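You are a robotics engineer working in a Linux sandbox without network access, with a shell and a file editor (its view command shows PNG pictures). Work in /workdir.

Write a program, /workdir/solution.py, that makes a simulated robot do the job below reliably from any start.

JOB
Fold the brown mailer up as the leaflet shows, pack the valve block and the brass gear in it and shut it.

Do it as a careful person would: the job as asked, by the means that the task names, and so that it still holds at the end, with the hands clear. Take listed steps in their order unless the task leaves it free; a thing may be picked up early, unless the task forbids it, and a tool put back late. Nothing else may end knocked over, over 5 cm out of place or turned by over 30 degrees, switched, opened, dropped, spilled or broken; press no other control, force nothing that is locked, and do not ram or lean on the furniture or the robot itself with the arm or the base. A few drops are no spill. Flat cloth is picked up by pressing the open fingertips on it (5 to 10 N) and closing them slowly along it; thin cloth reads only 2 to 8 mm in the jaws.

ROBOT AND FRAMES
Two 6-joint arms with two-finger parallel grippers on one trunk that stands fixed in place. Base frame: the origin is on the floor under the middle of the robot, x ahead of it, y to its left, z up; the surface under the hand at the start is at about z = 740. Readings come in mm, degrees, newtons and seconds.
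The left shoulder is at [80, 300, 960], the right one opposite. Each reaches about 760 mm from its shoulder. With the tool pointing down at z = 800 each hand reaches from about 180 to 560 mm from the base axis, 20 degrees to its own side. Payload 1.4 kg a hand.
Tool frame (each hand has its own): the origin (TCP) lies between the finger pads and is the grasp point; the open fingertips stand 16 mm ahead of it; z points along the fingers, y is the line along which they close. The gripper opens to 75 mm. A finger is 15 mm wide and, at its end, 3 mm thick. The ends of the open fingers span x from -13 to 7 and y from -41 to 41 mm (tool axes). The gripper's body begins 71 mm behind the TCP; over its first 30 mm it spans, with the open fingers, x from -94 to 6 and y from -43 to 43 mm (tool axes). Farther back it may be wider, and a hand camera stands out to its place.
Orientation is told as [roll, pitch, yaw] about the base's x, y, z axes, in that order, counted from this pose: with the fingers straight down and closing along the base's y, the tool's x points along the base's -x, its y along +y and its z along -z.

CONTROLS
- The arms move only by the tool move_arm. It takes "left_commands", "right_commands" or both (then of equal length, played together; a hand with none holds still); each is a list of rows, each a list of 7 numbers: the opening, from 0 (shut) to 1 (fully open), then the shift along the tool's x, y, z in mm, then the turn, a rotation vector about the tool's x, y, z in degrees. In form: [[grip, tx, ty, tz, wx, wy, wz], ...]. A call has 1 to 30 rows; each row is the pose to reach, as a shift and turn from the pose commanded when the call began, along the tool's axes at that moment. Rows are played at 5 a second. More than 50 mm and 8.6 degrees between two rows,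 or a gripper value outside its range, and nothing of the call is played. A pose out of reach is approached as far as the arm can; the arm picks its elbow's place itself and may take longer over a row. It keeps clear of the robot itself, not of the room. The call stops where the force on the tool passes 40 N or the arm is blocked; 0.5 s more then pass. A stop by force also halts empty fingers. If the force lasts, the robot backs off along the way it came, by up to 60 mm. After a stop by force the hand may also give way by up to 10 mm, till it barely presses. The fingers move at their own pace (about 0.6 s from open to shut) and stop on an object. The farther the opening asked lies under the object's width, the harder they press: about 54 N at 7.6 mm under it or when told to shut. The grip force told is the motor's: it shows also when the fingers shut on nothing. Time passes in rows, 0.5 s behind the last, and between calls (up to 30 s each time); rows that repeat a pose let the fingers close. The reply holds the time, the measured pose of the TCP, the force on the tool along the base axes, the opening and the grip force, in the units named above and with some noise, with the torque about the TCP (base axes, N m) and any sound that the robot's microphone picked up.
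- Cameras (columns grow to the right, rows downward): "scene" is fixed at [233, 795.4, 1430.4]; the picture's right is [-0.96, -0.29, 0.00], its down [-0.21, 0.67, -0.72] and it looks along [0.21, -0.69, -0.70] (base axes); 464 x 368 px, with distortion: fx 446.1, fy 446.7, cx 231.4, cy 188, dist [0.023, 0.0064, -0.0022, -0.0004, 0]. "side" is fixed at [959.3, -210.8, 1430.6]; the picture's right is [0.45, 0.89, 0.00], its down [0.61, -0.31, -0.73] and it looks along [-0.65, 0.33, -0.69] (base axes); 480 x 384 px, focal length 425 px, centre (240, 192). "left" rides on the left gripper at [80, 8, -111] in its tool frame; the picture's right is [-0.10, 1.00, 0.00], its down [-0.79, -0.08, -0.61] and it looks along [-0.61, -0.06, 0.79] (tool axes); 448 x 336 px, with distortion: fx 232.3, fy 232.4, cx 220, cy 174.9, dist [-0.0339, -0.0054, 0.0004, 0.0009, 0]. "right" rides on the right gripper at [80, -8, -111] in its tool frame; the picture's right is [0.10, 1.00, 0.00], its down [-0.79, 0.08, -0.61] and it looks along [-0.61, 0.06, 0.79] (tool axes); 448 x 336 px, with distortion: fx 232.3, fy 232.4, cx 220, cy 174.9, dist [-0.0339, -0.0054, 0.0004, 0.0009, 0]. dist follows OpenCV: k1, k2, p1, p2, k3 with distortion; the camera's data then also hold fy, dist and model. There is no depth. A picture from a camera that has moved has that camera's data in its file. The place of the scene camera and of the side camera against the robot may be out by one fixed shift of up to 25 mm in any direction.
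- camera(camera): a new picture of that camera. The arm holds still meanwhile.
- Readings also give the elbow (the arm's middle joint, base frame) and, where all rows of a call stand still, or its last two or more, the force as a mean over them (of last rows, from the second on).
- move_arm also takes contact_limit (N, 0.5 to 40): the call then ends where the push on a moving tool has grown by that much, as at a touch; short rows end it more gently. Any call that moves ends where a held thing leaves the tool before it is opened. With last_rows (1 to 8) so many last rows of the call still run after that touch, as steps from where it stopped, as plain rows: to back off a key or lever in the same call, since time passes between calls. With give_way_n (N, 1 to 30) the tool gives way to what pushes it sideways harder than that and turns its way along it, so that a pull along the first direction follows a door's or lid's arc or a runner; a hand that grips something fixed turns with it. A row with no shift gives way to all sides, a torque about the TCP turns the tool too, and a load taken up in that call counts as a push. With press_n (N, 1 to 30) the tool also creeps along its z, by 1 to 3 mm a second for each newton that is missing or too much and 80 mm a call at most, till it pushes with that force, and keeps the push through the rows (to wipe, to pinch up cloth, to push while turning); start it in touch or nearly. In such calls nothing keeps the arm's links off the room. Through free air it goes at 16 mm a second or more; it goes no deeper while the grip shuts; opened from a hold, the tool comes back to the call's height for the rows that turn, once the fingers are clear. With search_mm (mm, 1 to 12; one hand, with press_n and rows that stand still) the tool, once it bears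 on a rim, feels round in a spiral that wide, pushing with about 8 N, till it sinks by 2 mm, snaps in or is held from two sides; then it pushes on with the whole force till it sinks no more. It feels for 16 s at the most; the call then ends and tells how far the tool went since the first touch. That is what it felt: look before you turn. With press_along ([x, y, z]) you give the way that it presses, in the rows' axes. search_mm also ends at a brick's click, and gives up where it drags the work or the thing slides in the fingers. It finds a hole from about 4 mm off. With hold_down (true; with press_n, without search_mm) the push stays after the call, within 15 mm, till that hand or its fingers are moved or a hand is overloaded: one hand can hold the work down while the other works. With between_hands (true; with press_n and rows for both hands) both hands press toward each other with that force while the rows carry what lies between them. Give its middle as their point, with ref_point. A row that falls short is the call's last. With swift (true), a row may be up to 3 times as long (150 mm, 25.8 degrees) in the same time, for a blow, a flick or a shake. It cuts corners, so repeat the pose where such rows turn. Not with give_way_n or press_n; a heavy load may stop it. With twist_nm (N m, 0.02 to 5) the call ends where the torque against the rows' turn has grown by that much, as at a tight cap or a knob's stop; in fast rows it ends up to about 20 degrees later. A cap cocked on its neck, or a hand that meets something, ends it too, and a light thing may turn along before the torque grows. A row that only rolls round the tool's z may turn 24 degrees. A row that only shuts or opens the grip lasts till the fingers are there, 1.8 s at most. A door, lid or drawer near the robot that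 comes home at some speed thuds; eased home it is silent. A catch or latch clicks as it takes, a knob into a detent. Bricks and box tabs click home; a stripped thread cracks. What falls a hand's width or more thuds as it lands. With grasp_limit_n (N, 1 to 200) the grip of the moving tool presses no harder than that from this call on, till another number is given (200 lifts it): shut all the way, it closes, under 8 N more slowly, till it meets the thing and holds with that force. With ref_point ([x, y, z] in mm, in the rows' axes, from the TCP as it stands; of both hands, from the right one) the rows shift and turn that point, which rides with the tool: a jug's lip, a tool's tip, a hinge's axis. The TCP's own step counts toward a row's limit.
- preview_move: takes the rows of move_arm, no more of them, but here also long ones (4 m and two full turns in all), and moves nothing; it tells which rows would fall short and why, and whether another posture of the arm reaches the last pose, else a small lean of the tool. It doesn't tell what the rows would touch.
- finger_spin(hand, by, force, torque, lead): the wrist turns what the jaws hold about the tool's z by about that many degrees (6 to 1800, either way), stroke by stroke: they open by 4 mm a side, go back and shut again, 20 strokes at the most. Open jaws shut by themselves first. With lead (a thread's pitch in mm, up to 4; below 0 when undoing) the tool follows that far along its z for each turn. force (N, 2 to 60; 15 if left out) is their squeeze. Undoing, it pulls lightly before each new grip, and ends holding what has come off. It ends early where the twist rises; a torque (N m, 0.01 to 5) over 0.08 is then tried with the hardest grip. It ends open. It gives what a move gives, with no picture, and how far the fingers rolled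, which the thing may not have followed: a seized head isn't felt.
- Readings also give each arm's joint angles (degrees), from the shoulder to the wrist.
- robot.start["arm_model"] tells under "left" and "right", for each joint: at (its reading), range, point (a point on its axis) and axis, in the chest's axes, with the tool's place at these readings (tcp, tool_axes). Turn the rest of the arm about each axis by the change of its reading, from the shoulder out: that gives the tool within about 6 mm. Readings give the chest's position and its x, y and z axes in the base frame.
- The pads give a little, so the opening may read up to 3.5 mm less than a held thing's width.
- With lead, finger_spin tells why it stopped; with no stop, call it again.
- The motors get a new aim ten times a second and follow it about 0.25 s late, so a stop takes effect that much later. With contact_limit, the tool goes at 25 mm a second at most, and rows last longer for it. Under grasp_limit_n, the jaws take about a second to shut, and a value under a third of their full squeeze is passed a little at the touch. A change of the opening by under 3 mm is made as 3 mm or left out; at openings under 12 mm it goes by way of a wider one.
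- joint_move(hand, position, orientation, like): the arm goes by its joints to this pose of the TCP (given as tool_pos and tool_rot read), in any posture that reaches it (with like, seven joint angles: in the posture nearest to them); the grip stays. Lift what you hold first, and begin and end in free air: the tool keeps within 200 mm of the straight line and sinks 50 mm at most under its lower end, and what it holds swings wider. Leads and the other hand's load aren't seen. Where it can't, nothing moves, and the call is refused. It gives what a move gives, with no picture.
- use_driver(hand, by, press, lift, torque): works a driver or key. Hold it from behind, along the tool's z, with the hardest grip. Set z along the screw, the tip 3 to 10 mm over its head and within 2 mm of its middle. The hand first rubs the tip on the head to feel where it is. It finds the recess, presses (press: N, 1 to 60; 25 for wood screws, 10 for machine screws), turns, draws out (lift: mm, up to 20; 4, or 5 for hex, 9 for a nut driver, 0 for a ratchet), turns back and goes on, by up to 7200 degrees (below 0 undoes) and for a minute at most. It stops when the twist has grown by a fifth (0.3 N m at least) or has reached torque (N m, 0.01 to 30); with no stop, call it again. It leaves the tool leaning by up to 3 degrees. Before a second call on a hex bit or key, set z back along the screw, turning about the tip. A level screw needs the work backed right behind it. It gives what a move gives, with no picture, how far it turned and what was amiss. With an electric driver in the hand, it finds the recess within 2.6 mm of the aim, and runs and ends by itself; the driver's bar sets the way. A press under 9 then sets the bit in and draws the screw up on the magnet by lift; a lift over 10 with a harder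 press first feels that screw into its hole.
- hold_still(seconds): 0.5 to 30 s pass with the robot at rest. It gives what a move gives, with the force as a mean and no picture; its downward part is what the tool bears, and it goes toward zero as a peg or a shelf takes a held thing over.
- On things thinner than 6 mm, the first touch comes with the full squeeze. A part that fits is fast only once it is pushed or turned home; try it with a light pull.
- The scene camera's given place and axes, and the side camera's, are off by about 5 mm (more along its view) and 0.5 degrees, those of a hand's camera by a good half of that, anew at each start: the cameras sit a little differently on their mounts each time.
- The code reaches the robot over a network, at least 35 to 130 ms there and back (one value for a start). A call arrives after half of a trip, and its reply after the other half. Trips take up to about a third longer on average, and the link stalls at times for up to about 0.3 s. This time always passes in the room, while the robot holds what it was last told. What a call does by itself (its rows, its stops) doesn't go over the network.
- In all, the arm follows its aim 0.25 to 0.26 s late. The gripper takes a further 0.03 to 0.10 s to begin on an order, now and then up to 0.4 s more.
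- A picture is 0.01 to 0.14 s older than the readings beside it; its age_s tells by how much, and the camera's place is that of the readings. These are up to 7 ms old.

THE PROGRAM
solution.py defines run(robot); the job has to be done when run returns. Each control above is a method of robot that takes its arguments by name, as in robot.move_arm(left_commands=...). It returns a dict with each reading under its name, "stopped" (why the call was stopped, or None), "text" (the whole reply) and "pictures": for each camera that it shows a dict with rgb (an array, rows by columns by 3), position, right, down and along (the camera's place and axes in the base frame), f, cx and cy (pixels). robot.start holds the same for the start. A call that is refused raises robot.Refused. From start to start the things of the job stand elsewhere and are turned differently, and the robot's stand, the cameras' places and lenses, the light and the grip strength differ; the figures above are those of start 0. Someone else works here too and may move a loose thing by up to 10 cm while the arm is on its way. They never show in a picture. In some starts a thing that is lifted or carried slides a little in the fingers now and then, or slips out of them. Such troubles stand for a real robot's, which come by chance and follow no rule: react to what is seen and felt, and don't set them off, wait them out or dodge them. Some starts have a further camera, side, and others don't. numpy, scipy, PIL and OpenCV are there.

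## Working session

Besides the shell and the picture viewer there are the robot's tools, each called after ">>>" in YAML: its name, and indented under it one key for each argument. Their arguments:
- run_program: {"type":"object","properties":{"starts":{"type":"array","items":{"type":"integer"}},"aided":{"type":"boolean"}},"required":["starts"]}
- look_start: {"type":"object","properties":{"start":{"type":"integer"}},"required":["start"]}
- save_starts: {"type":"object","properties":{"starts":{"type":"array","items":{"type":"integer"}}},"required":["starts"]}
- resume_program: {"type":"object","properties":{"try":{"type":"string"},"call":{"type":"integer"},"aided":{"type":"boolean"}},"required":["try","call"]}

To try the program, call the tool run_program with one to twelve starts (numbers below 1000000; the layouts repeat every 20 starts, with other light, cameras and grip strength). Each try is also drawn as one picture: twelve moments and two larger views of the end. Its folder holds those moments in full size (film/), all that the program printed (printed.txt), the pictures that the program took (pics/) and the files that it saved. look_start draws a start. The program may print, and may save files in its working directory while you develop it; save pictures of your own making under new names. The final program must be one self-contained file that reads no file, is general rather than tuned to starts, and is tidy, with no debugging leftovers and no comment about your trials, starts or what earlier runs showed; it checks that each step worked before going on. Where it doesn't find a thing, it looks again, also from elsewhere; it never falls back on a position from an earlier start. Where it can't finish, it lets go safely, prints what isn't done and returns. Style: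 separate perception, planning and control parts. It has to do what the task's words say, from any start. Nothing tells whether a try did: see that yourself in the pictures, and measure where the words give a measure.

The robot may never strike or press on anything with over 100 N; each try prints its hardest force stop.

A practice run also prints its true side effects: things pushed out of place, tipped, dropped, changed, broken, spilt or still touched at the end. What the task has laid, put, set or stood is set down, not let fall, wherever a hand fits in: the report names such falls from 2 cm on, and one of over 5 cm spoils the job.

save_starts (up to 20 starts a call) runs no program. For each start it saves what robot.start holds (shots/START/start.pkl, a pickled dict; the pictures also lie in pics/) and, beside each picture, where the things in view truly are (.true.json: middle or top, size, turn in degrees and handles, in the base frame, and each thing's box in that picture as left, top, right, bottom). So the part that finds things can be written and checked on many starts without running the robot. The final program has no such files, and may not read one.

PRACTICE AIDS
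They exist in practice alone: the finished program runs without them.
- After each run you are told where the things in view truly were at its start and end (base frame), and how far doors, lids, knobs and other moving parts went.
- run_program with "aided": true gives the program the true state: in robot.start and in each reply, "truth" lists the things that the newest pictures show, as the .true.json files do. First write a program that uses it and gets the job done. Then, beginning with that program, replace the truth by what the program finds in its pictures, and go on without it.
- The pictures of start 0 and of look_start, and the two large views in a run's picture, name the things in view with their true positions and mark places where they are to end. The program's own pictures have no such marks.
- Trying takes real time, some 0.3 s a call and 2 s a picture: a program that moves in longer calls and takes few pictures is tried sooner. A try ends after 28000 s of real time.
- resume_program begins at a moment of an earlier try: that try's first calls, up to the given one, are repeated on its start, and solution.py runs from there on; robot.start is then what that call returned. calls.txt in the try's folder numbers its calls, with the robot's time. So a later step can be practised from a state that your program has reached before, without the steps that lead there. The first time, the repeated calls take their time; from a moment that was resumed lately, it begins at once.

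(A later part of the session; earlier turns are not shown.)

>>> run_program:
  starts: [17,13,19]
  aided: true

```text
start 17: the program ran to its end; ended at 1235 s after 575 calls; force stops 0; side effects: none; picture: runs/084_start17/film.png
truly, at the start (base frame, mm): brown mailer middle [379.0, 4.0, 741.0], turned -98.0 degrees; valve block middle [484.0, 325.0, 748.0], turned -75.0 degrees; brown mailer inside top [383.0, 3.0, 743.0], turned -98.0 degrees; brass gear middle [558.0, -288.0, 748.0], turned 89.0 degrees; brown mailer right inner wall middle [351.0, -194.0, 741.0], turned to 0.0 degrees (shut 90.0, open 0.0); brown mailer left inner wall middle [406.0, 201.0, 741.0], turned to 0.0 degrees (shut 90.0, open 0.0); brown mailer right wall top middle [356.0, -160.0, 741.0], turned to 0.0 degrees (shut 90.0, open 0.0); brown mailer left wall top middle [402.0, 167.0, 741.0], turned to 0.0 degrees (shut 90.0, open 0.0); brown mailer right outer wall middle [360.0, -125.0, 741.0], turned to -0.0 degrees (shut 90.0, open 0.0); brown mailer right front ear middle [276.0, -103.0, 741.0], turned to -0.0 degrees (shut 90.0, open 0.0); brown mailer left front ear middle [310.0, 135.0, 741.0], turned to -0.0 degrees (shut 90.0, open 0.0)
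truly, at the end (base frame, mm): brown mailer middle [357.0, 0.0, 741.0], turned -87.0 degrees; valve block middle [356.0, 34.0, 751.0], turned 3.0 degrees; brown mailer left wall top middle [352.0, 95.0, 805.0], turned to 89.7 degrees (shut 90.0, open 0.0); brown mailer right wall top middle [362.0, -95.0, 804.0], turned to 90.6 degrees (shut 90.0, open 0.0); brown mailer right front ear middle [331.0, -96.0, 772.0], turned to 89.5 degrees (shut 90.0, open 0.0); brown mailer left outer wall middle [351.0, 99.0, 773.0], turned to 89.6 degrees (shut 90.0, open 0.0); brown mailer right outer wall middle [363.0, -98.0, 773.0], turned to 89.6 degrees (shut 90.0, open 0.0); brown mailer left front ear middle [320.0, 94.0, 772.0], turned to 89.5 degrees (shut 90.0, open 0.0); brown mailer left inner wall middle [352.0, 92.0, 774.0], turned to 89.6 degrees (shut 90.0, open 0.0); brown mailer left lid wing middle [353.0, 87.0, 779.0], turned to 91.1 degrees (shut 90.0, open 0.0); brown mailer right inner wall middle [362.0, -91.0, 773.0], turned to 88.8 degrees (shut 90.0, open 0.0); brown mailer right lid wing middle [363.0, -86.0, 779.0], turned to 91.6 degrees (shut 90.0, open 0.0); brown mailer left back ear middle [382.0, 97.0, 771.0], turned to 89.5 degrees (shut 90.0, open 0.0); brown mailer lid middle [357.0, 0.0, 802.0], turned to 91.1 degrees (shut 90.0, open 0.0); brown mailer front wall middle [300.0, -3.0, 773.0], turned to 89.2 degrees (shut 90.0, open 0.0); brown mailer tuck flap middle [303.0, -3.0, 772.0], turned to 88.5 degrees (shut 90.0, open 0.0)
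truly, parts that move: brown mailer right inner wall turns from 90 (shut) to 0 (open) degrees: 0 at the start, 0 to 107 on the way, 88.8 at the end; brown mailer left inner wall turns from 90 (shut) to 0 (open) degrees: 0 at the start, 0 to 107.5 on the way, 89.6 at the end; brown mailer right wall top turns from 90 (shut) to 0 (open) degrees: 0 at the start, 0 to 95.3 on the way, 90.6 at the end; brown mailer left wall top turns from 90 (shut) to 0 (open) degrees: 0 at the start, 0 to 91.6 on the way, 89.7 at the end; brown mailer right outer wall turns from 90 (shut) to 0 (open) degrees: -0 at the start, -0.1 to 90.4 on the way, 89.6 at the end; brown mailer right front ear turns from 90 (shut) to 0 (open) degrees: -0 at the start, -75.8 to 172 on the way, 89.5 at the end; brown mailer left front ear turns from 90 (shut) to 0 (open) degrees: -0 at the start, -75.8 to 172 on the way, 89.5 at the end; brown mailer left outer wall turns from 90 (shut) to 0 (open) degrees: -0 at the start, -0 to 90.4 on the way, 89.6 at the end
357.0 0.4 y3.5 t0 L=91 T=88

start 13: the program ran to its end; ended at 393 s after 219 calls; force stops 0; side effects: none; picture: runs/084_start13/film.png
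truly, at the start (base frame, mm): brown mailer middle [271.0, 70.0, 741.0], turned -63.0 degrees; valve block middle [439.0, 318.0, 748.0], turned 10.0 degrees; brown mailer inside top [274.0, 72.0, 743.0], turned -63.0 degrees; brass gear middle [524.0, -304.0, 748.0], turned -5.0 degrees; brown mailer left inner wall middle [181.0, 248.0, 741.0], turned to 0.0 degrees (shut 90.0, open 0.0); brown mailer left wall top middle [197.0, 217.0, 741.0], turned to 0.0 degrees (shut 90.0, open 0.0); brown mailer left back ear middle [294.0, 216.0, 741.0], turned to 0.0 degrees (shut 90.0, open 0.0); brown mailer left lid wing middle [377.0, 247.0, 741.0], turned to 0.0 degrees (shut 90.0, open 0.0); brown mailer left outer wall middle [212.0, 186.0, 741.0], turned to -0.0 degrees (shut 90.0, open 0.0); brown mailer right inner wall middle [360.0, -108.0, 741.0], turned to 0.0 degrees (shut 90.0, open 0.0); brown mailer left front ear middle [139.0, 138.0, 741.0], turned to -0.0 degrees (shut 90.0, open 0.0)
truly, at the end (base frame, mm): brown mailer middle [340.0, 8.0, 763.0], turned -90.0 degrees; valve block middle [430.0, 396.0, 748.0], turned 0.0 degrees; brown mailer inside top [345.0, 8.0, 763.0], turned -90.0 degrees; brass gear middle [425.0, -395.0, 748.0], turned -20.0 degrees; brown mailer left inner wall middle [341.0, 207.0, 763.0], turned to -0.0 degrees (shut 90.0, open 0.0); brown mailer right inner wall middle [340.0, -191.0, 763.0], turned to -0.0 degrees (shut 90.0, open 0.0); brown mailer left wall top middle [341.0, 173.0, 763.0], turned to 0.0 degrees (shut 90.0, open 0.0); brown mailer right wall top middle [340.0, -157.0, 763.0], turned to -0.0 degrees (shut 90.0, open 0.0); brown mailer left front ear middle [260.0, 128.0, 795.0], turned to 0.0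 degrees (shut 90.0, open 0.0); brown mailer left outer wall middle [341.0, 138.0, 763.0], turned to 0.0 degrees (shut 90.0, open 0.0); brown mailer right front ear middle [260.0, -112.0, 795.0], turned to 0.0 degrees (shut 90.0, open 0.0); brown mailer right outer wall middle [340.0, -122.0, 763.0], turned to 0.0 degrees (shut 90.0, open 0.0); brown mailer left back ear middle [420.0, 125.0, 760.0], turned to 27.3 degrees (shut 90.0, open 0.0); brown mailer right back ear middle [422.0, -112.0, 749.0], turned to 0.0 degrees (shut 90.0, open 0.0); brown mailer left lid wing middle [508.0, 118.0, 769.0], turned to -0.1 degrees (shut 90.0, open 0.0); brown mailer right lid wing middle [508.0, -103.0, 769.0], turned to 0.0 degrees (shut 90.0, open 0.0)
truly, parts that move: brown mailer left inner wall turns from 90 (shut) to 0 (open) degrees: 0 at the start, 0 to 0 on the way, -0 at the end; brown mailer left wall top turns from 90 (shut) to 0 (open) degrees: 0 at the start, 0 to 0 on the way, 0 at the end; brown mailer left back ear turns from 90 (shut) to 0 (open) degrees: 0 at the start, 0 to 58.3 on the way, 27.3 at the end; brown mailer left lid wing turns from 90 (shut) to 0 (open) degrees: 0 at the start, -0.1 to 0 on the way, -0.1 at the end; brown mailer left outer wall turns from 90 (shut) to 0 (open) degrees: -0 at the start, -0 to -0 on the way, 0 at the end; brown mailer right inner wall turns from 90 (shut) to 0 (open) degrees: 0 at the start, 0 to 0 on the way, -0 at the end; brown mailer left front ear turns from 90 (shut) to 0 (open) degrees: -0 at the start, -0 to -0 on the way, 0 at the end; brown mailer lid turns from 90 (shut) to 0 (open) degrees: -0 at the start, -0.2 to 8.3 on the way, 0.6 at the end
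STOPPED 3 sliding the mailer into reach
339.4 8.1 y-0.3 t22 B=35? lbe=27

start 19: the program ran to its end; ended at 398 s after 218 calls; force stops 0; side effects: none; picture: runs/084_start19/film.png
truly, at the start (base frame, mm): brown mailer middle [403.0, 180.0, 741.0], turned -122.0 degrees; valve block middle [593.0, 418.0, 748.0], turned -155.0 degrees; brown mailer inside top [407.0, 178.0, 743.0], turned -122.0 degrees; brass gear middle [548.0, -106.0, 748.0], turned -42.0 degrees; brown mailer front wall middle [329.0, 227.0, 741.0], turned to 0.0 degrees (shut 90.0, open 0.0); brown mailer left front ear middle [393.0, 328.0, 741.0], turned to -0.0 degrees (shut 90.0, open 0.0); brown mailer right front ear middle [266.0, 124.0, 741.0], turned to -0.0 degrees (shut 90.0, open 0.0); brown mailer left outer wall middle [472.0, 291.0, 741.0], turned to -0.0 degrees (shut 90.0, open 0.0); brown mailer left wall top middle [490.0, 321.0, 741.0], turned to 0.0 degrees (shut 90.0, open 0.0); brown mailer right outer wall middle [335.0, 70.0, 741.0], turned to -0.0 degrees (shut 90.0, open 0.0); brown mailer left inner wall middle [508.0, 350.0, 741.0], turned to 0.0 degrees (shut 90.0, open 0.0); brown mailer right wall top middle [316.0, 40.0, 741.0], turned to 0.0 degrees (shut 90.0, open 0.0); brown mailer back wall middle [478.0, 134.0, 741.0], turned to -0.0 degrees (shut 90.0, open 0.0); brown mailer left back ear middle [540.0, 237.0, 741.0], turned to 0.0 degrees (shut 90.0, open 0.0); brown mailer right inner wall middle [298.0, 11.0, 741.0], turned to 0.0 degrees (shut 90.0, open 0.0); brown mailer right back ear middle [414.0, 33.0, 741.0], turned to 0.0 degrees (shut 90.0, open 0.0)
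truly, at the end (base frame, mm): brown mailer middle [390.0, 10.0, 775.0], turned -91.0 degrees; valve block middle [593.0, 418.0, 748.0], turned -155.0 degrees; brown mailer inside top [394.0, 10.0, 774.0], turned -91.0 degrees; brass gear middle [425.0, -396.0, 748.0], turned -57.0 degrees; brown mailer left front ear middle [321.0, 131.0, 825.0], turned to 0.0 degrees (shut 90.0, open 0.0); brown mailer left inner wall middle [393.0, 209.0, 775.0], turned to -0.0 degrees (shut 90.0, open 0.0); brown mailer right inner wall middle [387.0, -189.0, 775.0], turned to 0.0 degrees (shut 90.0, open 0.0); brown mailer right front ear middle [318.0, -109.0, 825.0], turned to -0.0 degrees (shut 90.0, open 0.0); brown mailer left wall top middle [392.0, 175.0, 775.0], turned to 0.0 degrees (shut 90.0, open 0.0); brown mailer right wall top middle [388.0, -155.0, 775.0], turned to 0.0 degrees (shut 90.0, open 0.0); brown mailer left outer wall middle [392.0, 140.0, 775.0], turned to 0.0 degrees (shut 90.0, open 0.0); brown mailer right outer wall middle [388.0, -120.0, 775.0], turned to 0.0 degrees (shut 90.0, open 0.0); brown mailer left back ear middle [468.0, 126.0, 754.0], turned to 28.1 degrees (shut 90.0, open 0.0); brown mailer front wall middle [319.0, 11.0, 826.0], turned to 0.0 degrees (shut 90.0, open 0.0); brown mailer right back ear middle [465.0, -111.0, 742.0], turned to 0.1 degrees (shut 90.0, open 0.0); brown mailer left lid wing middle [556.0, 118.0, 742.0], turned to 0.1 degrees (shut 90.0, open 0.0)
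truly, parts that move: brown mailer front wall turns from 90 (shut) to 0 (open) degrees: 0 at the start, 0 to 0 on the way, 0 at the end; brown mailer left front ear turns from 90 (shut) to 0 (open) degrees: -0 at the start, -0 to -0 on the way, 0 at the end; brown mailer right front ear turns from 90 (shut) to 0 (open) degrees: -0 at the start, -0 to -0 on the way, -0 at the end; brown mailer left outer wall turns from 90 (shut) to 0 (open) degrees: -0 at the start, -0 to -0 on the way, 0 at the end; brown mailer left wall top turns from 90 (shut) to 0 (open) degrees: 0 at the start, 0 to 0 on the way, 0 at the end; brown mailer right outer wall turns from 90 (shut) to 0 (open) degrees: -0 at the start, -0 to 0.1 on the way, 0 at the end; brown mailer left inner wall turns from 90 (shut) to 0 (open) degrees: 0 at the start, 0 to 0 on the way, -0 at the end; brown mailer right wall top turns from 90 (shut) to 0 (open) degrees: 0 at the start, 0 to 0 on the way, 0 at the end
STOPPED 3 sliding the mailer into reach
390.0 10.0 y-0.6 t35 B=35? lbe=28
```

```bash
cd /workdir && ls && wc -l src/* && cat dev/build.sh && cat src/f_job.py
```

```text
dev
pics
runs
shots
solution.py
src
start0
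  111 src/a_geometry.py
  205 src/b_models.py
  409 src/c_perception.py
  413 src/d_planning.py
  456 src/e_control.py
  373 src/f_job.py
 1967 total
#!/bin/bash
# dev/build.sh [experiment file] [state pickle]: builds solution.py
cd /workdir
cat src/[a-z]_*.py > solution.py
if [ -n "$1" ]; then
  cat dev/dbg.py >> solution.py
  if [ -n "$2" ]; then echo "STATE='$(base64 -w0 $2)'" >> solution.py; fi
  cat $1 >> solution.py
fi
python3 -c "import solution"
# ======================================================================
# The job: each step is tried, looked at, and tried again if need be
# ======================================================================

WORK_SPAN = (357.0, 375.0)  # the mailer's distance at which the hands have room and reach
ITEMS = (BLOCK, GEAR)


class Unfinished(Exception):
    """A step could not be done."""


class Job(Worker):

    def __init__(self, body):
        super().__init__(body)
        self.expected, self.expected_frame = {}, None
        self.bent = set()  # creases that have been worked on
        self.views = []  # the newest pictures
        self.items = {}  # name -> frame where the item was last seen
        self.packed = set()

    @property
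    def angles(self):
        return self.mailer.angles

    # ---- looking

    def look_from(self, hands, posts):
        views = []
        for way in posts:
            self.post(hands, way, way)
            views += [self.body.look(hand) for hand in hands]
        self.rest(*hands)
        return views

    def survey(self):
        """Finds the flat blank, calibrates both arms against it and measures the table."""
        for _ in range(3):
            self.rest(*HANDS)
            views = self.look_from(HANDS, LOOKOUTS + SEARCH[:1])
            for hand in HANDS:
                views += self.look_from([hand], SURVEY)
            frame, fit = find_blank(views)
            if fit < 0.3:
                continue
            for hand in HANDS:
                self.body[hand].card_colour = card_colour([view for view in views if view.hand == hand], frame)
            for view in views:
                view.balance(self.body[view.hand].card_colour)
            sightings = [sighting for sighting in (Sighting(view, frame) for view in views) if sighting.good]
            if len(sightings) < 10:
                continue
            calibrations, frame, sightings = calibrate({hand: self.body[hand].calibration for hand in HANDS}, frame, sightings)
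            if min(sum(s.view.hand == hand for s in sightings) for hand in HANDS) < 5:
                continue
            for hand in HANDS:
                self.body[hand].calibration = calibrations[hand]
            for view in views:
                view.pose = calibrations[view.hand].camera(view.joints, view.reported)
            self.body.table, self.mailer, self.views = Table(views, frame), Mailer(frame), views
            return
        raise Unfinished("the flat mailer was not found")

    def expect(self, angles):
        self.expected.update(angles)
        self.bent.update(angles)

    def see(self):
        """Looks at the mailer with the free hands and fits the model to what they show."""
        spread = {name: 6.0 if name in self.bent else 1.0 for name in CREASES}
        hoped = Mailer(self.mailer.frame if self.expected_frame is None else self.expected_frame, {**self.angles, **self.expected})
        for posts in (LOOKOUTS, LOOKOUTS + SEARCH):
            hands = [hand for hand in HANDS if hand not in self.holds]
            self.rest(*hands)
            self.views = self.look_from(hands, posts)
            seen, agreement = self.recognise([hoped, self.mailer], list(self.expected), spread)
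            if agreement > 0.4:
                self.mailer, self.expected, self.expected_frame = seen, {}, None
                return
            self.free_hands()
        raise Unfinished("the mailer was lost from sight")

    def recognise(self, guesses, loose, spread):
        tracker = Tracker(self.views)
        seen = tracker.fit(guesses, loose, spread)
        return seen, tracker.agreement(seen)

    def attempt(self, what, done, act, tries=3):
        for _ in range(tries):
            if done():
                return
            try:
                act()
            except Trouble as trouble:
                print(f"{what}: {trouble}")
                self.back_off()
            self.see()
        if not done():
            raise Unfinished(what)

    # ---- items

    def best_sight(self, item, views):
        return max((find_item(view, item, self.body.table) for view in views), key=lambda found: found[1], default=(None, 0))

    def search(self, item):
        """Where an item lies, roughly."""
        for posts in ([], SEARCH[:2], SEARCH[2:] + LOOKOUTS):
            if posts:
                self.views = self.look_from(HANDS, posts)
            frame, fit = self.best_sight(item, self.views)
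            if fit > 0.7:
                return frame
        if fit < 0.3:
            raise Trouble(f"the {item.name} was not found")
        return frame

    def approach(self, item):
        """Brings a hand over an item and looks at it from there; tells how to take it."""
        frame = self.items.pop(item.name, None)
        frame, self.views = self.search(item) if frame is None else frame, []
        hand, skip = "left" if frame[1, 3] > 0 else "right", 0
        for _ in range(5):
            options = (grasp for grasp in grasps(hand, item, frame) if grasp.reachable(self.body[hand].model, self.body.table))
            grasp = next(options, None)
            if grasp is None:
                raise Trouble(f"the {item.name} is out of reach")
            hover = withdrawn(grasp._replace(tilt=grasp.tilt - 15 * skip).way(OPENING), HOVER)
            self.body.move(hand, hover, hover, **BRISK)
            seen, fit = self.best_sight(item, [self.body.look(hand)])
            if seen is not None and fit > 0.4:
                moved = inverse(frame) @ seen
                turned, frame = 0 if item.round else wrap(yaw_of(moved), 180), seen
                if fit > 0.72 and not skip and np.linalg.norm(moved[:2, 3]) < 15 and abs(turned) < 8:
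                    return grasp._replace(frame=on_table(*seen[:2, 3], yaw_of(grasp.frame) + turned, TABLE))
            elif skip:
                break
            skip = int(fit <= 0.4)
        raise Trouble(f"the {item.name} is not where it was")

    def reach_for(self, item):
        """Puts the open fingers round an item and makes sure that it is still there."""
        grasp = self.approach(item)
        self.straddle(item, grasp)
        seen, fit = self.best_sight(item, [self.body.look(grasp.hand)])
        if fit > 0.5 and np.linalg.norm((seen - grasp.frame)[:2, 3]) > 8:
            raise Trouble(f"the {item.name} has been moved")
        return grasp

    def set_aside(self, item, grasp, goal):
        arm, table = self.body[grasp.hand].model, self.body.table
        options = (grasp._replace(frame=frame) for frame in parking_places(grasp.hand, item, table, self.mailer.frame, goal))
        parking = next((option for option in options if option.reachable(arm, table)), None)
        if parking is None:
            raise Trouble(f"there is no room for the {item.name}")
        self.put_aside(item, grasp, parking)
        self.rest(grasp.hand)

    def make_room(self):
        """Items that lie where the blank or the hands will pass are set aside."""
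        surveyed, goal = self.views, on_table(np.mean(self.first_span()), 0, 0, TABLE)
        for item in ITEMS:
            self.views = surveyed
            for _ in range(6):
                try:
                    frame = self.items[item.name] = self.search(item)
                    if out_of_the_way(item, frame, self.mailer.frame, goal):
                        break
                    self.set_aside(item, self.reach_for(item), goal)
                except Trouble as trouble:
                    print(f"setting the {item.name} aside: {trouble}")
                    self.back_off()
                self.views = []
            else:
                raise Unfinished(f"the {item.name} could not be set aside")

    def look_into_box(self, hand):
        self.travel(hand, *OVER_BOX, OVER_BOX[-1])
        view = self.body.look(hand)
        self.travel(hand, OVER_BOX[0])
        self.rest(hand)
        return view

    def pack(self, item):
        def act():
            self.centre()
            grasp = self.reach_for(item)
            if grasp.tilt == PACKING_TILT and not grasp.lean:
                self.put_in(item, grasp)
                self.packed.add(item.name)
                self.rest(grasp.hand)
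                [self.look_into_box(hand) for hand in HANDS]
            else:
                self.set_aside(item, grasp, self.mailer.frame)

        self.attempt(f"packing the {item.name}", lambda: item.name in self.packed, act, 6)

    # ---- folding

    def centre(self, span=WORK_SPAN):
        """Slides the mailer in front of the robot, squared to it."""
        def done():
            frame = self.mailer.frame
            return span[0] < frame[0, 3] < span[1] and abs(frame[1, 3]) < 18 and abs(yaw_of(frame)) < 3.7

        def act():
            self.free_hands()
            yaw = yaw_of(self.mailer.frame)
            self.expected_frame = on_table(np.mean(span), 0, yaw - np.clip(yaw, -45, 45), TABLE)
            if self.angles["front"] > 65:
                self.slide_box("left", self.expected_frame)
            else:
                self.slide_blank(self.expected_frame)

        self.attempt("sliding the mailer into reach", done, act, 6)

    def first_span(self):
        """Where the flat blank has room between the robot and the leaflet."""
        farthest = min(self.body.table.far - 292, 350)
        return max(farthest - 36, min(farthest - 16, 282)), farthest

    def start_back_wall(self):
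        """Raises the back wall, with the lid on it, far enough that a finger can get under the lid."""
        def act():
            self.centre(self.first_span())
            self.hold("right", HOLD_FOR_BACK)
            if self.angles["back"] > 14:
                self.expect({"back": 42, "lid": 0})
                self.push_lid("left", 85)
            elif self.angles["left back ear"] > 14:
                self.expect({"back": 24, "left back ear": 27})
                self.lift_by_ear_root("left")
            else:
                self.expect({"left back ear": 27})
                self.lift_edge("left", BACK_EAR, 58)

        self.attempt("raising the back wall", lambda: self.angles["back"] > 35, act, 8)

    def raise_front_wall(self):
        def act():
            self.centre(max(348, self.body.table.near + 130) + np.array([0, 28]))
            self.hold("right", HOLD_FOR_FRONT)
            if self.angles["front"] > 18:
                self.expect({"front": 90, "left front ear": -38, "right front ear": -38})
                self.push_front_wall("left")
            else:
                self.expect({"front": 38})
                self.lift_edge("left", FRONT, 80)

        self.attempt("raising the front wall", lambda: self.angles["front"] > 76, act, 6)

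    def finish_back_wall(self):
        def act():
            self.centre(min(370, self.body.table.far - 270) - np.array([24, 0]))
            self.hold("right", HOLD_OUTSIDE)
            self.expect({"back": 58, "lid": 0})
            self.push_lid("left", 118)

        self.attempt("raising the back wall", lambda: self.angles["back"] > 50, act)

    def fold_ears(self, hand):
        def act(wall):
            self.centre()
            self.hold(OTHER[hand], HOLD_ASIDE)
            self.expect({f"{hand} {wall} ear": 88, wall: self.angles[wall] - 12})
            self.fold_ear(hand, wall)

        for wall in ("back", "front"):
            self.attempt(f"folding the {hand} {wall} ear in", lambda: self.angles[f"{hand} {wall} ear"] > 68, lambda: act(wall))

    def square_front_wall(self):
        def act():
            self.centre()
            self.hold("left", HOLD_ASIDE)
            self.expect({"front": 90})
            self.nudge_front_wall("right")

        self.attempt("standing the front wall upright", lambda: self.angles["front"] > 85, act)

    def lock_side(self, hand):
        """The left side is rolled while the right hand holds the back wall up; the left side then serves to hold the box."""
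        parts = [f"{hand} {part}" for part in SIDE_PARTS]

        def hold_box():
            if not self.holding("left", on_rim):
                self.free_hands()
                self.travel("left", on_rim(24, 70), on_rim(24, 6))
                self.hold_side("left")

        def act():
            if hand == "right":
                hold_box()
            if sum(self.angles[part] for part in parts) < 12:
                if hand == "left":
                    self.centre()
                    self.hold("right", HOLD_ASIDE)
                self.expect(dict(zip(parts, (10, 10))))
                return self.lift_edge(hand, SIDE_WALL, 48)
            self.expect({**dict.fromkeys(parts, 90), "back": 90})
            if hand == "left":
                self.free_hands()
                self.hold_back_wall("right")
            self.raise_side(hand)
            if hand == "left":
                self.turn_back_wall("right", 90)
            self.roll_side(hand)
            any(self.seat_side(hand) for _ in range(3))
            self.travel(hand, on_rim(24, 70))
            self.free_hands()

        self.attempt(f"locking the {hand} side", lambda: min(self.angles[part] for part in parts) > 72, act, 5)

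    def fold_wing_in(self, hand):
        def act():
            self.centre()
            self.free_hands()
            self.hold_front_wall(OTHER[hand])
            self.expect({f"{hand} wing": 90})
            self.fold_wing(hand)
            self.rest(hand)
            self.free_hands()

        self.attempt(f"folding the {hand} wing", lambda: self.angles[f"{hand} wing"] > 80, act)

    def shut(self):
        def act():
            self.centre()
            if self.angles["lid"] > 15:
                self.expect({"lid": 90, "tuck": 88})
                self.shut_lid("left")
            elif self.angles["tuck"] > 42:
                self.expect({"lid": 26, "tuck": 82})
                self.crease_lid("left")
            else:
                self.expect({"lid": 0, "tuck": 55})
                self.bend_tuck("left")

        self.attempt("shutting the lid", lambda: self.angles["lid"] > 84, act, 8)

    def steps(self):
        """What has to be done, in its order."""
        return [("finding the mailer", self.survey),
                ("making room", self.make_room),
                ("back wall", self.start_back_wall),
                ("front wall", self.raise_front_wall),
                ("back wall upright", self.finish_back_wall),
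                ("left ears", lambda: self.fold_ears("left")),
                ("right ears", lambda: self.fold_ears("right")),
                ("front wall upright", self.square_front_wall),
                ("left side", lambda: self.lock_side("left")),
                ("right side", lambda: self.lock_side("right")),
                ("gear", lambda: self.pack(GEAR)),
                ("valve block", lambda: self.pack(BLOCK)),
                ("left wing", lambda: self.fold_wing_in("left")),
                ("right wing", lambda: self.fold_wing_in("right")),
                ("lid", self.shut)]


def run(robot):
    job = Job(Body(robot))
    steps = job.steps()
    try:
        while steps:
            steps[0][1]()
            steps.pop(0)
        job.free_hands()
    except (Unfinished, Trouble) as trouble:
        print(f"Stopped at: {trouble}. Not done: {', '.join(name for name, _ in steps)}.")
        try:
            job.back_off()
        except Trouble as further:
            print(f"The hands could not be drawn back: {further}")
```

```bash
cd /workdir && cat src/e_control.py
```

```text
# ======================================================================
# Control
# ======================================================================

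BRISK = dict(step=35, spin=6.5)


class Trouble(Exception):
    """A step did not go as planned."""


class Slip(Trouble):
    """The fingers lost touch with what was between them."""


class Hand:
    """One arm: what it last read and what it was last told."""

    def __init__(self, name, start):
        self.name = name
        self.model = ArmModel(start["arm_model"][name], np.array(start["chest position"]))
        self.calibration, self.card_colour = Calibration(self.model), CARD_COLOUR
        self.read(start)
        self.halt(min(self.width, OPENING))

    def read(self, reply):
        self.reading = pose(reply[f"{self.name}_tool_pos"], from_rpy(*reply[f"{self.name}_tool_rot"]))
        self.joints = np.array(reply[f"{self.name}_joint angles"])[ArmModel.JOINTS]
        self.width = reply[f"{self.name}_gripper_width"]
        self.squeeze = reply[f"{self.name}_gripper_force"]
        self.force = np.array(reply[f"{self.name}_ft_force"])
        self.torque = np.array(reply[f"{self.name}_ft_torque"])

    def push(self, point):
        """The force with which a point of the tool pushes; the joints with least friction count most."""
        tool, points, axes = self.model.chain(self.joints)
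        borne = np.cross(axes, (tool[:3, 3] - points) / 1000) @ self.force + axes @ self.torque
        levers = np.cross(axes, (apply(tool, point) - points) / 1000)
        return -np.linalg.lstsq(levers / ArmModel.DRAG[:, None], borne / ArmModel.DRAG, rcond=None)[0]

    @property
    def pose(self):
        """Where the tool truly is."""
        return self.calibration.correction(self.joints) @ self.reading

    def halt(self, opening):
        """The command now stands where the tool is."""
        self.command, self.aim = self.reading, Way(self.pose, opening)
        self.aimed_joints, self.heading = self.joints + self.calibration.offsets(self.joints), np.zeros(6)

    def command_for(self, way):
        """The pose to command next: it makes up for calibration, friction and the force wanted, as far as a row can."""
        goal = inverse(self.calibration.base) @ way.pose
        joints = self.model.solve(goal, self.aimed_joints)[0]
        self.heading = np.clip(self.heading + (joints - self.aimed_joints) / 0.4, -1, 1)
        lead = (self.model.FRICTION * self.heading - self.calibration.offsets(joints)
                + self.model.deflection(joints, apply(goal, way.point), way.force))
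        self.aim, self.aimed_joints = way, joints
        wanted = self.model.chain(joints + lead)[0] @ inverse(self.model.chain(joints)[0]) @ goal
        change = motion_vector(inverse(self.command) @ wanted)
        return between(self.command, wanted, 1 / max(1, np.linalg.norm(change[:3]) / 49, np.linalg.norm(change[3:]) / 8.3))


class Body:
    """Moves the hands through true poses and takes pictures."""

    def __init__(self, robot):
        self.robot = robot
        self.hands = {name: Hand(name, robot.start) for name in HANDS}
        self.heard, self.table = [], None

    def __getitem__(self, name):
        return self.hands[name]

    def _take_in(self, reply):
        for hand in self.hands.values():
            hand.read(reply)
        self.heard += [str(value) for key, value in reply.items() if key == "heard" and value]

    def _rows(self, paths, step, spin):
        """Paths of equal length, cut in step into way points of one row each."""
        rows = [{name: self[name].aim for name in paths}]
        for ways in zip(*paths.values()):
            last, count = rows[-1], 1
            for name, way in zip(paths, ways):
                change = motion_vector(inverse(last[name].pose) @ way.pose)
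                count = max(count, np.linalg.norm(change[:3]) / step, np.linalg.norm(change[3:]) / spin,
                            np.linalg.norm(way.force - last[name].force) / 4)
            count = int(np.ceil(count))
            rows += [{name: last[name].toward(way, k / count) for name, way in zip(paths, ways)}
                     for k in range(1, count + 1)]
        return rows[1:]

    def _play(self, rows, **options):
        """One call of the robot."""
        origins = {name: self[name].command for name in rows[0]}
        for name, origin in origins.items():
            hand, options[f"{name}_commands"] = self[name], []
            for row in rows:
                hand.command = hand.command_for(row[name])
                grip = float(np.clip(row[name].opening / OPENING, 0, 1))
                options[f"{name}_commands"].append([grip] + motion_vector(inverse(origin) @ hand.command).tolist())
        try:
            reply = self.robot.move_arm(**options)
        except self.robot.Refused as refusal:
            for name, origin in origins.items():
                self[name].halt(self[name].aim.opening)
                self[name].command = origin
            raise Trouble(f"a move was refused ({refusal})") from None
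        self._take_in(reply)
        for reason in filter(None, [reply["stopped"]] + [text for key, text in reply.items() if "out of reach" in key]):
            for name in origins:
                self[name].halt(self[name].aim.opening)
            raise (Slip if "left the tool" in reason else Trouble)(reason)

    def follow(self, paths, step=10.0, spin=5.0, carrying=False, **options):
        """Plays a path for each hand named; step and spin limit the mm and degrees of a row."""
        rows = self._rows(paths, step, spin)
        for name in paths:
            if max(intrusion(row[name], self.table) for row in rows) > max(intrusion(self[name].aim, self.table), 0) + 1:
                raise Trouble("there is no room for the hand")
        while rows:
            played = 30
            try:
                self._play(rows[:played], **options)
            except Slip as slip:
                if carrying:
                    raise
                row = re.search(r"row (\d+)", str(slip))
                played = min(int(row[1]) if row else played, len(rows) - 1, played - 1)
                rows[played:] = self._rows({name: [row[name] for row in rows[played:]] for name in paths}, step, spin)
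            rows = rows[played:]

    def move(self, name, *path, **options):
        self.follow({name: path}, **options)

    def wait(self, seconds=0.5):
        self._take_in(self.robot.hold_still(seconds=seconds))

    def look(self, name):
        """A picture from one hand's camera."""
        own = self[name]
        view = View(self.robot.camera(camera=name)["pictures"][name], name, own.joints)
        view.pose = own.calibration.camera(view.joints, view.reported)
        view.balance(own.card_colour)
        for hand in self.hands.values():
            parts = [apply(hand.pose, part) for part in hand_parts(hand.width)]
            view.hide(parts[:-1] if hand is own else parts + hand.model.links(hand.joints), 6)
        return view


class Worker:
    """The motions of the job. They are planned in the frame of self.mailer, which is what was last seen."""

    def __init__(self, body):
        self.body, self.mailer = body, None
        self.holds = {}  # hand -> (what it holds by, the way point that it keeps)

    # ---- moving and holding

    def move(self, hand, *path, **options):
        """Plays a path planned in the mailer's frame; a hand that holds the mailer pushes against it."""
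        paths = {hand: placed(hand, self.mailer.frame, path)}
        if OTHER[hand] in self.holds:
            hold = self.holds[OTHER[hand]][1]
            paths[OTHER[hand]] = [hold.pushing(hold.force - 0.85 * way.force * (1, 1, 0)) for way in paths[hand]]
        self.body.follow(paths, **options)

    def travel(self, hand, *path):
        self.move(hand, *path, **BRISK)

    def here(self, hand):
        """The way point that a hand aims at, in the mailer's frame."""
        return unplaced(hand, self.mailer.frame, self.body[hand].aim).pushing((0, 0, 0))

    def post(self, hands, *ways):
        self.body.follow({hand: placed(hand, STATION, ways) for hand in hands}, **BRISK)

    def rest(self, *hands):
        away = [hand for hand in hands if not np.allclose(self.body[hand].aim.pose, placed(hand, STATION, [REST])[0].pose)]
        if away:
            self.post(away, REST)

    def keep(self, hand, by):
        self.holds[hand] = by, self.body[hand].aim

    def holding(self, hand, by):
        return hand in self.holds and self.holds[hand][0] is by

    def hold(self, hand, hold):
        """One hand presses on the card; the other is left free, at rest."""
        if not self.holding(hand, hold):
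            self.free_hands()
            self.travel(hand, hold.entry, withdrawn(hold.way, 90), withdrawn(hold.way, 12))
            self.move(hand, hold.way, hold.way.pushing(-hold.force * Z))
            self.keep(hand, hold)

    def let_go(self, hand):
        by, way = self.holds.pop(hand)[0], self.here(hand)
        if isinstance(by, Hold):
            self.move(hand, way, way.shifted(8 * Z))
            self.travel(hand, withdrawn(way.shifted(8 * Z), 90))
        else:
            self.move(hand, way, way, *[way._replace(opening=36)] * 3)
            self.travel(hand, self.here(hand).shifted((-10, 0, 35)), self.here(hand).shifted((-30, 0, 80)))

    def free_hands(self):
        for hand in list(self.holds):
            self.let_go(hand)
        self.rest(*HANDS)

    def back_off(self):
        """After a trouble: both hands stop pushing, open, draw back along their fingers and rise."""
        for hand in sorted(HANDS, key=lambda name: name in self.holds):
            self.holds.pop(hand, None)
            arm = self.body[hand]
            way = Way(arm.pose, max(arm.width, 30) if arm.width > 1.5 else 0.0)
            up = max(TABLE + 150 - way.pose[2, 3], 0)
            if up:
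                back = withdrawn(way, 70).shifted(10 * Z)
                back = back.shifted(max(intrusion(back, None) + 5, 0) * X)
                for path in ([way] * 3, [back], [back.shifted(max(TABLE + 150 - back.pose[2, 3], 0) * Z)]):
                    try:
                        self.body.move(hand, *path, step=20)
                    except Trouble:
                        continue
            self.rest(hand)

    # ---- sliding the mailer

    def slide_blank(self, goal):
        paths = {hand: sliding(hand, self.body[hand].model, self.body.table, self.mailer, goal) for hand in HANDS}
        if None in paths.values():
            raise Trouble("the hands can't reach the mailer")
        for part, pace in ((slice(2), BRISK), (slice(2, -1), dict(step=7)), (slice(-1, None), BRISK)):
            self.body.follow({hand: path[part] for hand, path in paths.items()}, **pace)

    def slide_box(self, hand, goal):
        """One hand takes the front wall and slides the box to a frame."""
        self.hold_front_wall(hand, 0)
        self.body.move(hand, *[placed(hand, between(self.mailer.frame, goal, share), [on_front_wall(0)])[0] for share in (0.5, 1, 1)])
        self.mailer = Mailer(goal, self.mailer.angles)
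        self.let_go(hand)

    # ---- front and back walls, ears

    def lift_edge(self, hand, flap, angle):
        """Catches the edge of a flap that lies flat, and lifts it till it stays raised."""
        self.travel(hand, flap.way(flap.length + 6, 80), flap.way(flap.length + 6, 20))
        self.move(hand, *flap.catching(), *lift_path(flap, angle), step=4)
        self.move(hand, *release_path(flap, angle))
        self.travel(hand, self.here(hand).shifted(8 * flap.outward + 60 * Z))

    def lift_by_ear_root(self, hand):
        path = ear_root_path()
        self.travel(hand, path[0].shifted((-20, 40, 40)), path[0])
        self.move(hand, *path[1:], step=6)
        self.move(hand, *slack(path[:6:-1]))
        self.travel(hand, self.here(hand).shifted((0, 40, 5)), self.here(hand).shifted((0, 80, 25)))

    def push_lid(self, hand, to):
        path = sweep(at_back_wall, self.mailer.angles["back"] - 12, to)
        entry = slack(path)[0]
        self.travel(hand, entry.shifted((-30, 130, 40)), entry.shifted((0, 100, 0)))
        self.move(hand, entry, *path[1:], path[-1])
        self.move(hand, *slack(sweep(at_back_wall, to, sprung_back(to) - 8)))
        self.travel(hand, self.here(hand).shifted((0, 100, 0)), self.here(hand).shifted((-30, 130, 20)))

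    def push_front_wall(self, hand):
        """Folds the front wall nearly onto the floor, so that it springs back to upright."""
        start = self.mailer.angles["front"]
        entry = slack([at_front_wall(start)])[0]
        self.travel(hand, entry.shifted((-10, 0, 90)), entry.shifted((-10, 0, 15)))
        self.move(hand, entry.shifted(-10 * X), entry, *sweep(at_front_wall, start, 132))
        for angle in range(136, 166, 4):
            self.move(hand, at_front_wall(angle - 2), at_front_wall(angle))
            if np.linalg.norm(self.body[hand].force) > (22 if angle > 155 else 30):
                break
        self.move(hand, *slack(sweep(at_front_wall, angle, 80)))
        self.travel(hand, self.here(hand).shifted((0, 10, 70)))

    def nudge_front_wall(self, hand):
        path = sweep(nudging_front_wall, min(self.mailer.angles["front"] - 15, 55), 96)
        self.travel(hand, withdrawn(path[0], 70).shifted(30 * Z), withdrawn(path[0], 10).shifted(15 * Z))
        self.move(hand, *path, path[-1])
        self.move(hand, *slack(path[::-3]), withdrawn(slack(path)[1], 60))

    def fold_ear(self, hand, wall, to=170):
        def way_at(angle):
            return at_ear(wall, stands - np.interp(angle, (110, 160), (0, 10 if wall == "front" else 4)), angle)

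        stands, start = self.mailer.angles[wall], self.mailer.angles[f"{hand} {wall} ear"]
        entry = slack([way_at(start)])[0]
        behind = -(18 if wall == "front" else 12) * ear_pose(wall, stands, start)[:3, 2]
        self.travel(hand, withdrawn(entry, 90).shifted(behind + 30 * Z), withdrawn(entry, 35).shifted(behind))
        self.move(hand, entry.shifted(behind), entry, *sweep(way_at, start, to), way_at(to))
        self.move(hand, *slack(sweep(way_at, to, 80)))
        self.travel(hand, withdrawn(self.here(hand), 90))

    # ---- side walls

    def hold_back_wall(self, hand):
        """Takes the back wall by its ear and turns it nearly upright."""
        start = self.mailer.angles["back"]
        self.travel(hand, on_back_ear(start, 40, 80), on_back_ear(start, 40, 40))
        self.move(hand, on_back_ear(start, 40))
        self.move(hand, *[on_back_ear(start)] * 5, grasp_limit_n=200)
        self.turn_back_wall(hand, 76)

    def turn_back_wall(self, hand, to):
        self.move(hand, *sweep(lambda angle: on_back_ear(angle).pushing(-np.interp(angle, (40, 70), (4, 12)) * Z),
                               self.mailer.angles["back"], to))
        self.keep(hand, on_back_ear)
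        self.mailer = self.mailer.folded({"back": to})

    def raise_side(self, hand):
        """Brings the side up to 105 degrees, from under it or, where it is bent further, from beside it."""
        start = sum(self.mailer.angles[f"{hand} {part}"] for part in SIDE_PARTS)
        if start < 50:
            entry = slack([at_side(8)])[0]
            self.travel(hand, withdrawn(entry, 60).shifted(40 * Z), withdrawn(entry, 35))
            self.move(hand, entry, *sweep(at_side, 8, 105))
        else:
            entry = slack([at_side(45)])[0]
            self.travel(hand, entry.shifted((0, 50, 70)), entry.shifted((0, 30, -35)))
            self.move(hand, entry.shifted((0, -30, -25)), at_side(90).shifted(-45 * Z), at_side(105).shifted(-30 * Z))

    def roll_side(self, hand):
        for start, end in ((105, 165), (165, 180), (180, 195), (195, 255)):
            self.move(hand, *sweep(at_side, start, end))

    def seat_side(self, hand):
        """Pinches the double wall and presses it home; tells whether its tabs clicked."""
        heard = len(self.body.heard)
        for _ in range(4):
            self.move(hand, at_foot_of_side(34, 7), *[at_foot_of_side(0, 7)] * 4, *[at_foot_of_side(0)] * 3, grasp_limit_n=200, spin=2)
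            if self.body[hand].width < 10.5:
                break
        self.move(hand, *[at_foot_of_side(20)] * 3, on_rim(20, 5))
        self.move(hand, *[on_rim(0, 5)] * 6, grasp_limit_n=7)
        for force in (8, 14, 18, 22):
            self.move(hand, *[on_rim(0, 0, force)] * 2)
            if np.linalg.norm(self.body[hand].force) > 30:
                break
        self.move(hand, *[on_rim(20, 0, force)] * 3)
        self.move(hand, on_rim(24), on_rim(24, 6))
        return any("click" in sound for sound in self.body.heard[heard:])

    def hold_side(self, hand):
        """Takes the finished double wall, from just over it."""
        self.move(hand, on_rim(24, 3), on_rim(24, 0, 6), *[on_rim(0, 0, 14)] * 5, grasp_limit_n=25)
        self.keep(hand, on_rim)

    # ---- items

    def straddle(self, item, grasp):
        """Brings the open fingers down on either side of an item."""
        hand, way = self.body[grasp.hand], grasp.way(min(item.width + 28, OPENING))
        self.body.move(hand.name, withdrawn(way, 35), step=25)
        self.body.move(hand.name, way, way)
        if (apply(hand.pose, TIP) - apply(way.pose, TIP))[2] > 7:
            raise Trouble(f"a finger came down on the {item.name}")

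    def take(self, item, grasp):
        """Closes on an item and lifts it a little; tells how much higher than planned the fingers hold it."""
        hand = grasp.hand
        self.body.move(hand, *[grasp.way(0)] * 6, grasp_limit_n=200)
        higher = (apply(self.body[hand].pose, TIP) - apply(self.body[hand].aim.pose, TIP))[2]
        self.carry(item, hand)
        self.carry(item, hand, grasp.way(0, 22))
        return higher

    def carry(self, item, hand, *path, step=20):
        if path:
            self.body.move(hand, *path, step=step, carrying=True)
        if abs(self.body[hand].width - item.width + 1.5) > 5:
            raise Slip(f"the {item.name} is not in the fingers")

    def set_down(self, item, hand, way):
        self.carry(item, hand, way.shifted(8 * Z), way, way.pushing(-2 * Z), step=10)
        free = way._replace(opening=item.width + 12)
        self.body.move(hand, *[free] * 4, free.shifted(25 * Z))
        self.body.move(hand, withdrawn(free.shifted(65 * Z), 20), withdrawn(free.shifted(65 * Z), 70), **BRISK)

    def put_aside(self, item, grasp, parking):
        higher = self.take(item, grasp)
        self.carry(item, grasp.hand, parking.way(0, 22))
        self.set_down(item, grasp.hand, parking.way(0, higher))

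    def put_in(self, item, grasp):
        hand, frame = grasp.hand, self.mailer.frame
        down = grasp._replace(frame=frame @ pose((*item.spot, CARD))).way(0, self.take(item, grasp))
        u, out = frame[:3, 0], SIDE[hand] * frame[:3, 1]
        beside = down.shifted(-10 * u + (205 - SIDE[hand] * item.spot[1]) * out)
        self.carry(item, hand, beside.shifted(25 * Z))
        self.carry(item, hand, beside.shifted(88 * Z), down.shifted(-6 * u + 86 * Z), step=32)
        self.carry(item, hand, down.shifted(-3 * u + 40 * Z), step=10)
        self.set_down(item, hand, down)

    # ---- wings, tuck and lid

    def hold_front_wall(self, hand, force=15):
        entry = on_front_wall(36)
        self.travel(hand, entry.shifted((-10, 30, 85)), entry.shifted((0, 0, 45)))
        self.move(hand, entry, *[on_front_wall(0)] * 5, on_front_wall(0).pushing(-force * Z), grasp_limit_n=200)
        self.keep(hand, on_front_wall)
        if self.body[hand].width < 1:
            raise Trouble("the fingers missed the front wall")

    def fold_wing(self, hand):
        start = self.mailer.angles[f"{hand} wing"]
        entry = slack([at_wing(start)])[0]
        behind = -10 * lid_panel("left wing", wing=start)[:3, 2]
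        self.travel(hand, entry.shifted(behind + (-25, 105, 50)), entry.shifted(behind + (0, 55, 15)))
        self.move(hand, entry.shifted(behind), entry, *sweep(at_wing, start, 90))
        self.move(hand, *sweep(at_wing, 90, 170), *[at_wing(170)] * 2, grasp_limit_n=25)
        self.move(hand, *slack(sweep(at_wing, 170, 75, 16)))
        self.travel(hand, self.here(hand).shifted((0, 70, 25)))

    def bend_tuck(self, hand):
        start = max(self.mailer.angles["tuck"], 0)
        entry = on_tuck(start, 44).shifted(20 * X)
        self.travel(hand, withdrawn(entry, 55).shifted((-30, 30, 0)), withdrawn(entry, 45))
        self.move(hand, entry, *[on_tuck(start)] * 5, grasp_limit_n=200)
        self.move(hand, *sweep(lambda angle: on_tuck(angle).pushing((min(angle / 6, 2), 0, -8)), start, 72))
        self.move(hand, *sweep(lambda angle: on_tuck(angle, 22).pushing((2, 0, -5.5)), 72, 100))
        self.move(hand, *sweep(lambda angle: on_tuck(angle, 22), 100, 72), on_tuck(55, 34))
        self.travel(hand, withdrawn(self.here(hand), 50))

    def crease_lid(self, hand):
        entry = over_tuck(-40)
        self.travel(hand, entry.shifted((-40, 30, 35)), entry.shifted(15 * Z))
        self.move(hand, *sweep(over_tuck, -40, JAW_DEPTH))
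        self.move(hand, *sweep(carrying_lid, 0, 52, 5))
        self.move(hand, *sweep(lambda angle: carrying_lid(angle, 40, 1), 52, 34), *[carrying_lid(34, 68, 0)] * 3)
        self.travel(hand, withdrawn(self.here(hand), 80))

    def shut_lid(self, hand):
        """Steers the tuck in behind the front wall, then presses the lid down."""
        lid, tuck = self.mailer.angles["lid"], self.mailer.angles["tuck"]
        entry = astride_lid(lid, tuck)
        self.travel(hand, entry.shifted((-20, 60, 70)), entry.shifted(45 * Z), entry.shifted(20 * Z))
        self.move(hand, entry, *[astride_lid(*stage) for stage in ((35, 88, 2), (44, 96, 3)) if stage[0] > lid])
        self.move(hand, astride_lid(max(lid, 47), 112, 3), astride_lid(max(lid, 50), 128, 4))
        for angle in (60, 68):
            self.move(hand, astride_lid(max(lid, angle - 4), 128, 5), astride_lid(max(lid, angle), 126, 6))
        self.move(hand, astride_lid(70, 100, 7), on_lid(72, 5, 65, 7), on_lid(76, -8, OPENING, 7), on_lid(80, -8, OPENING, 7))
        self.press_lid(hand)

    def press_lid(self, hand):
        for force in (8, 14):
            self.move(hand, *[on_lid(90, -8, OPENING, force)] * 3)
        self.move(hand, self.here(hand), self.here(hand).shifted(30 * Z), step=4)
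        self.travel(hand, withdrawn(self.here(hand), 110))
```

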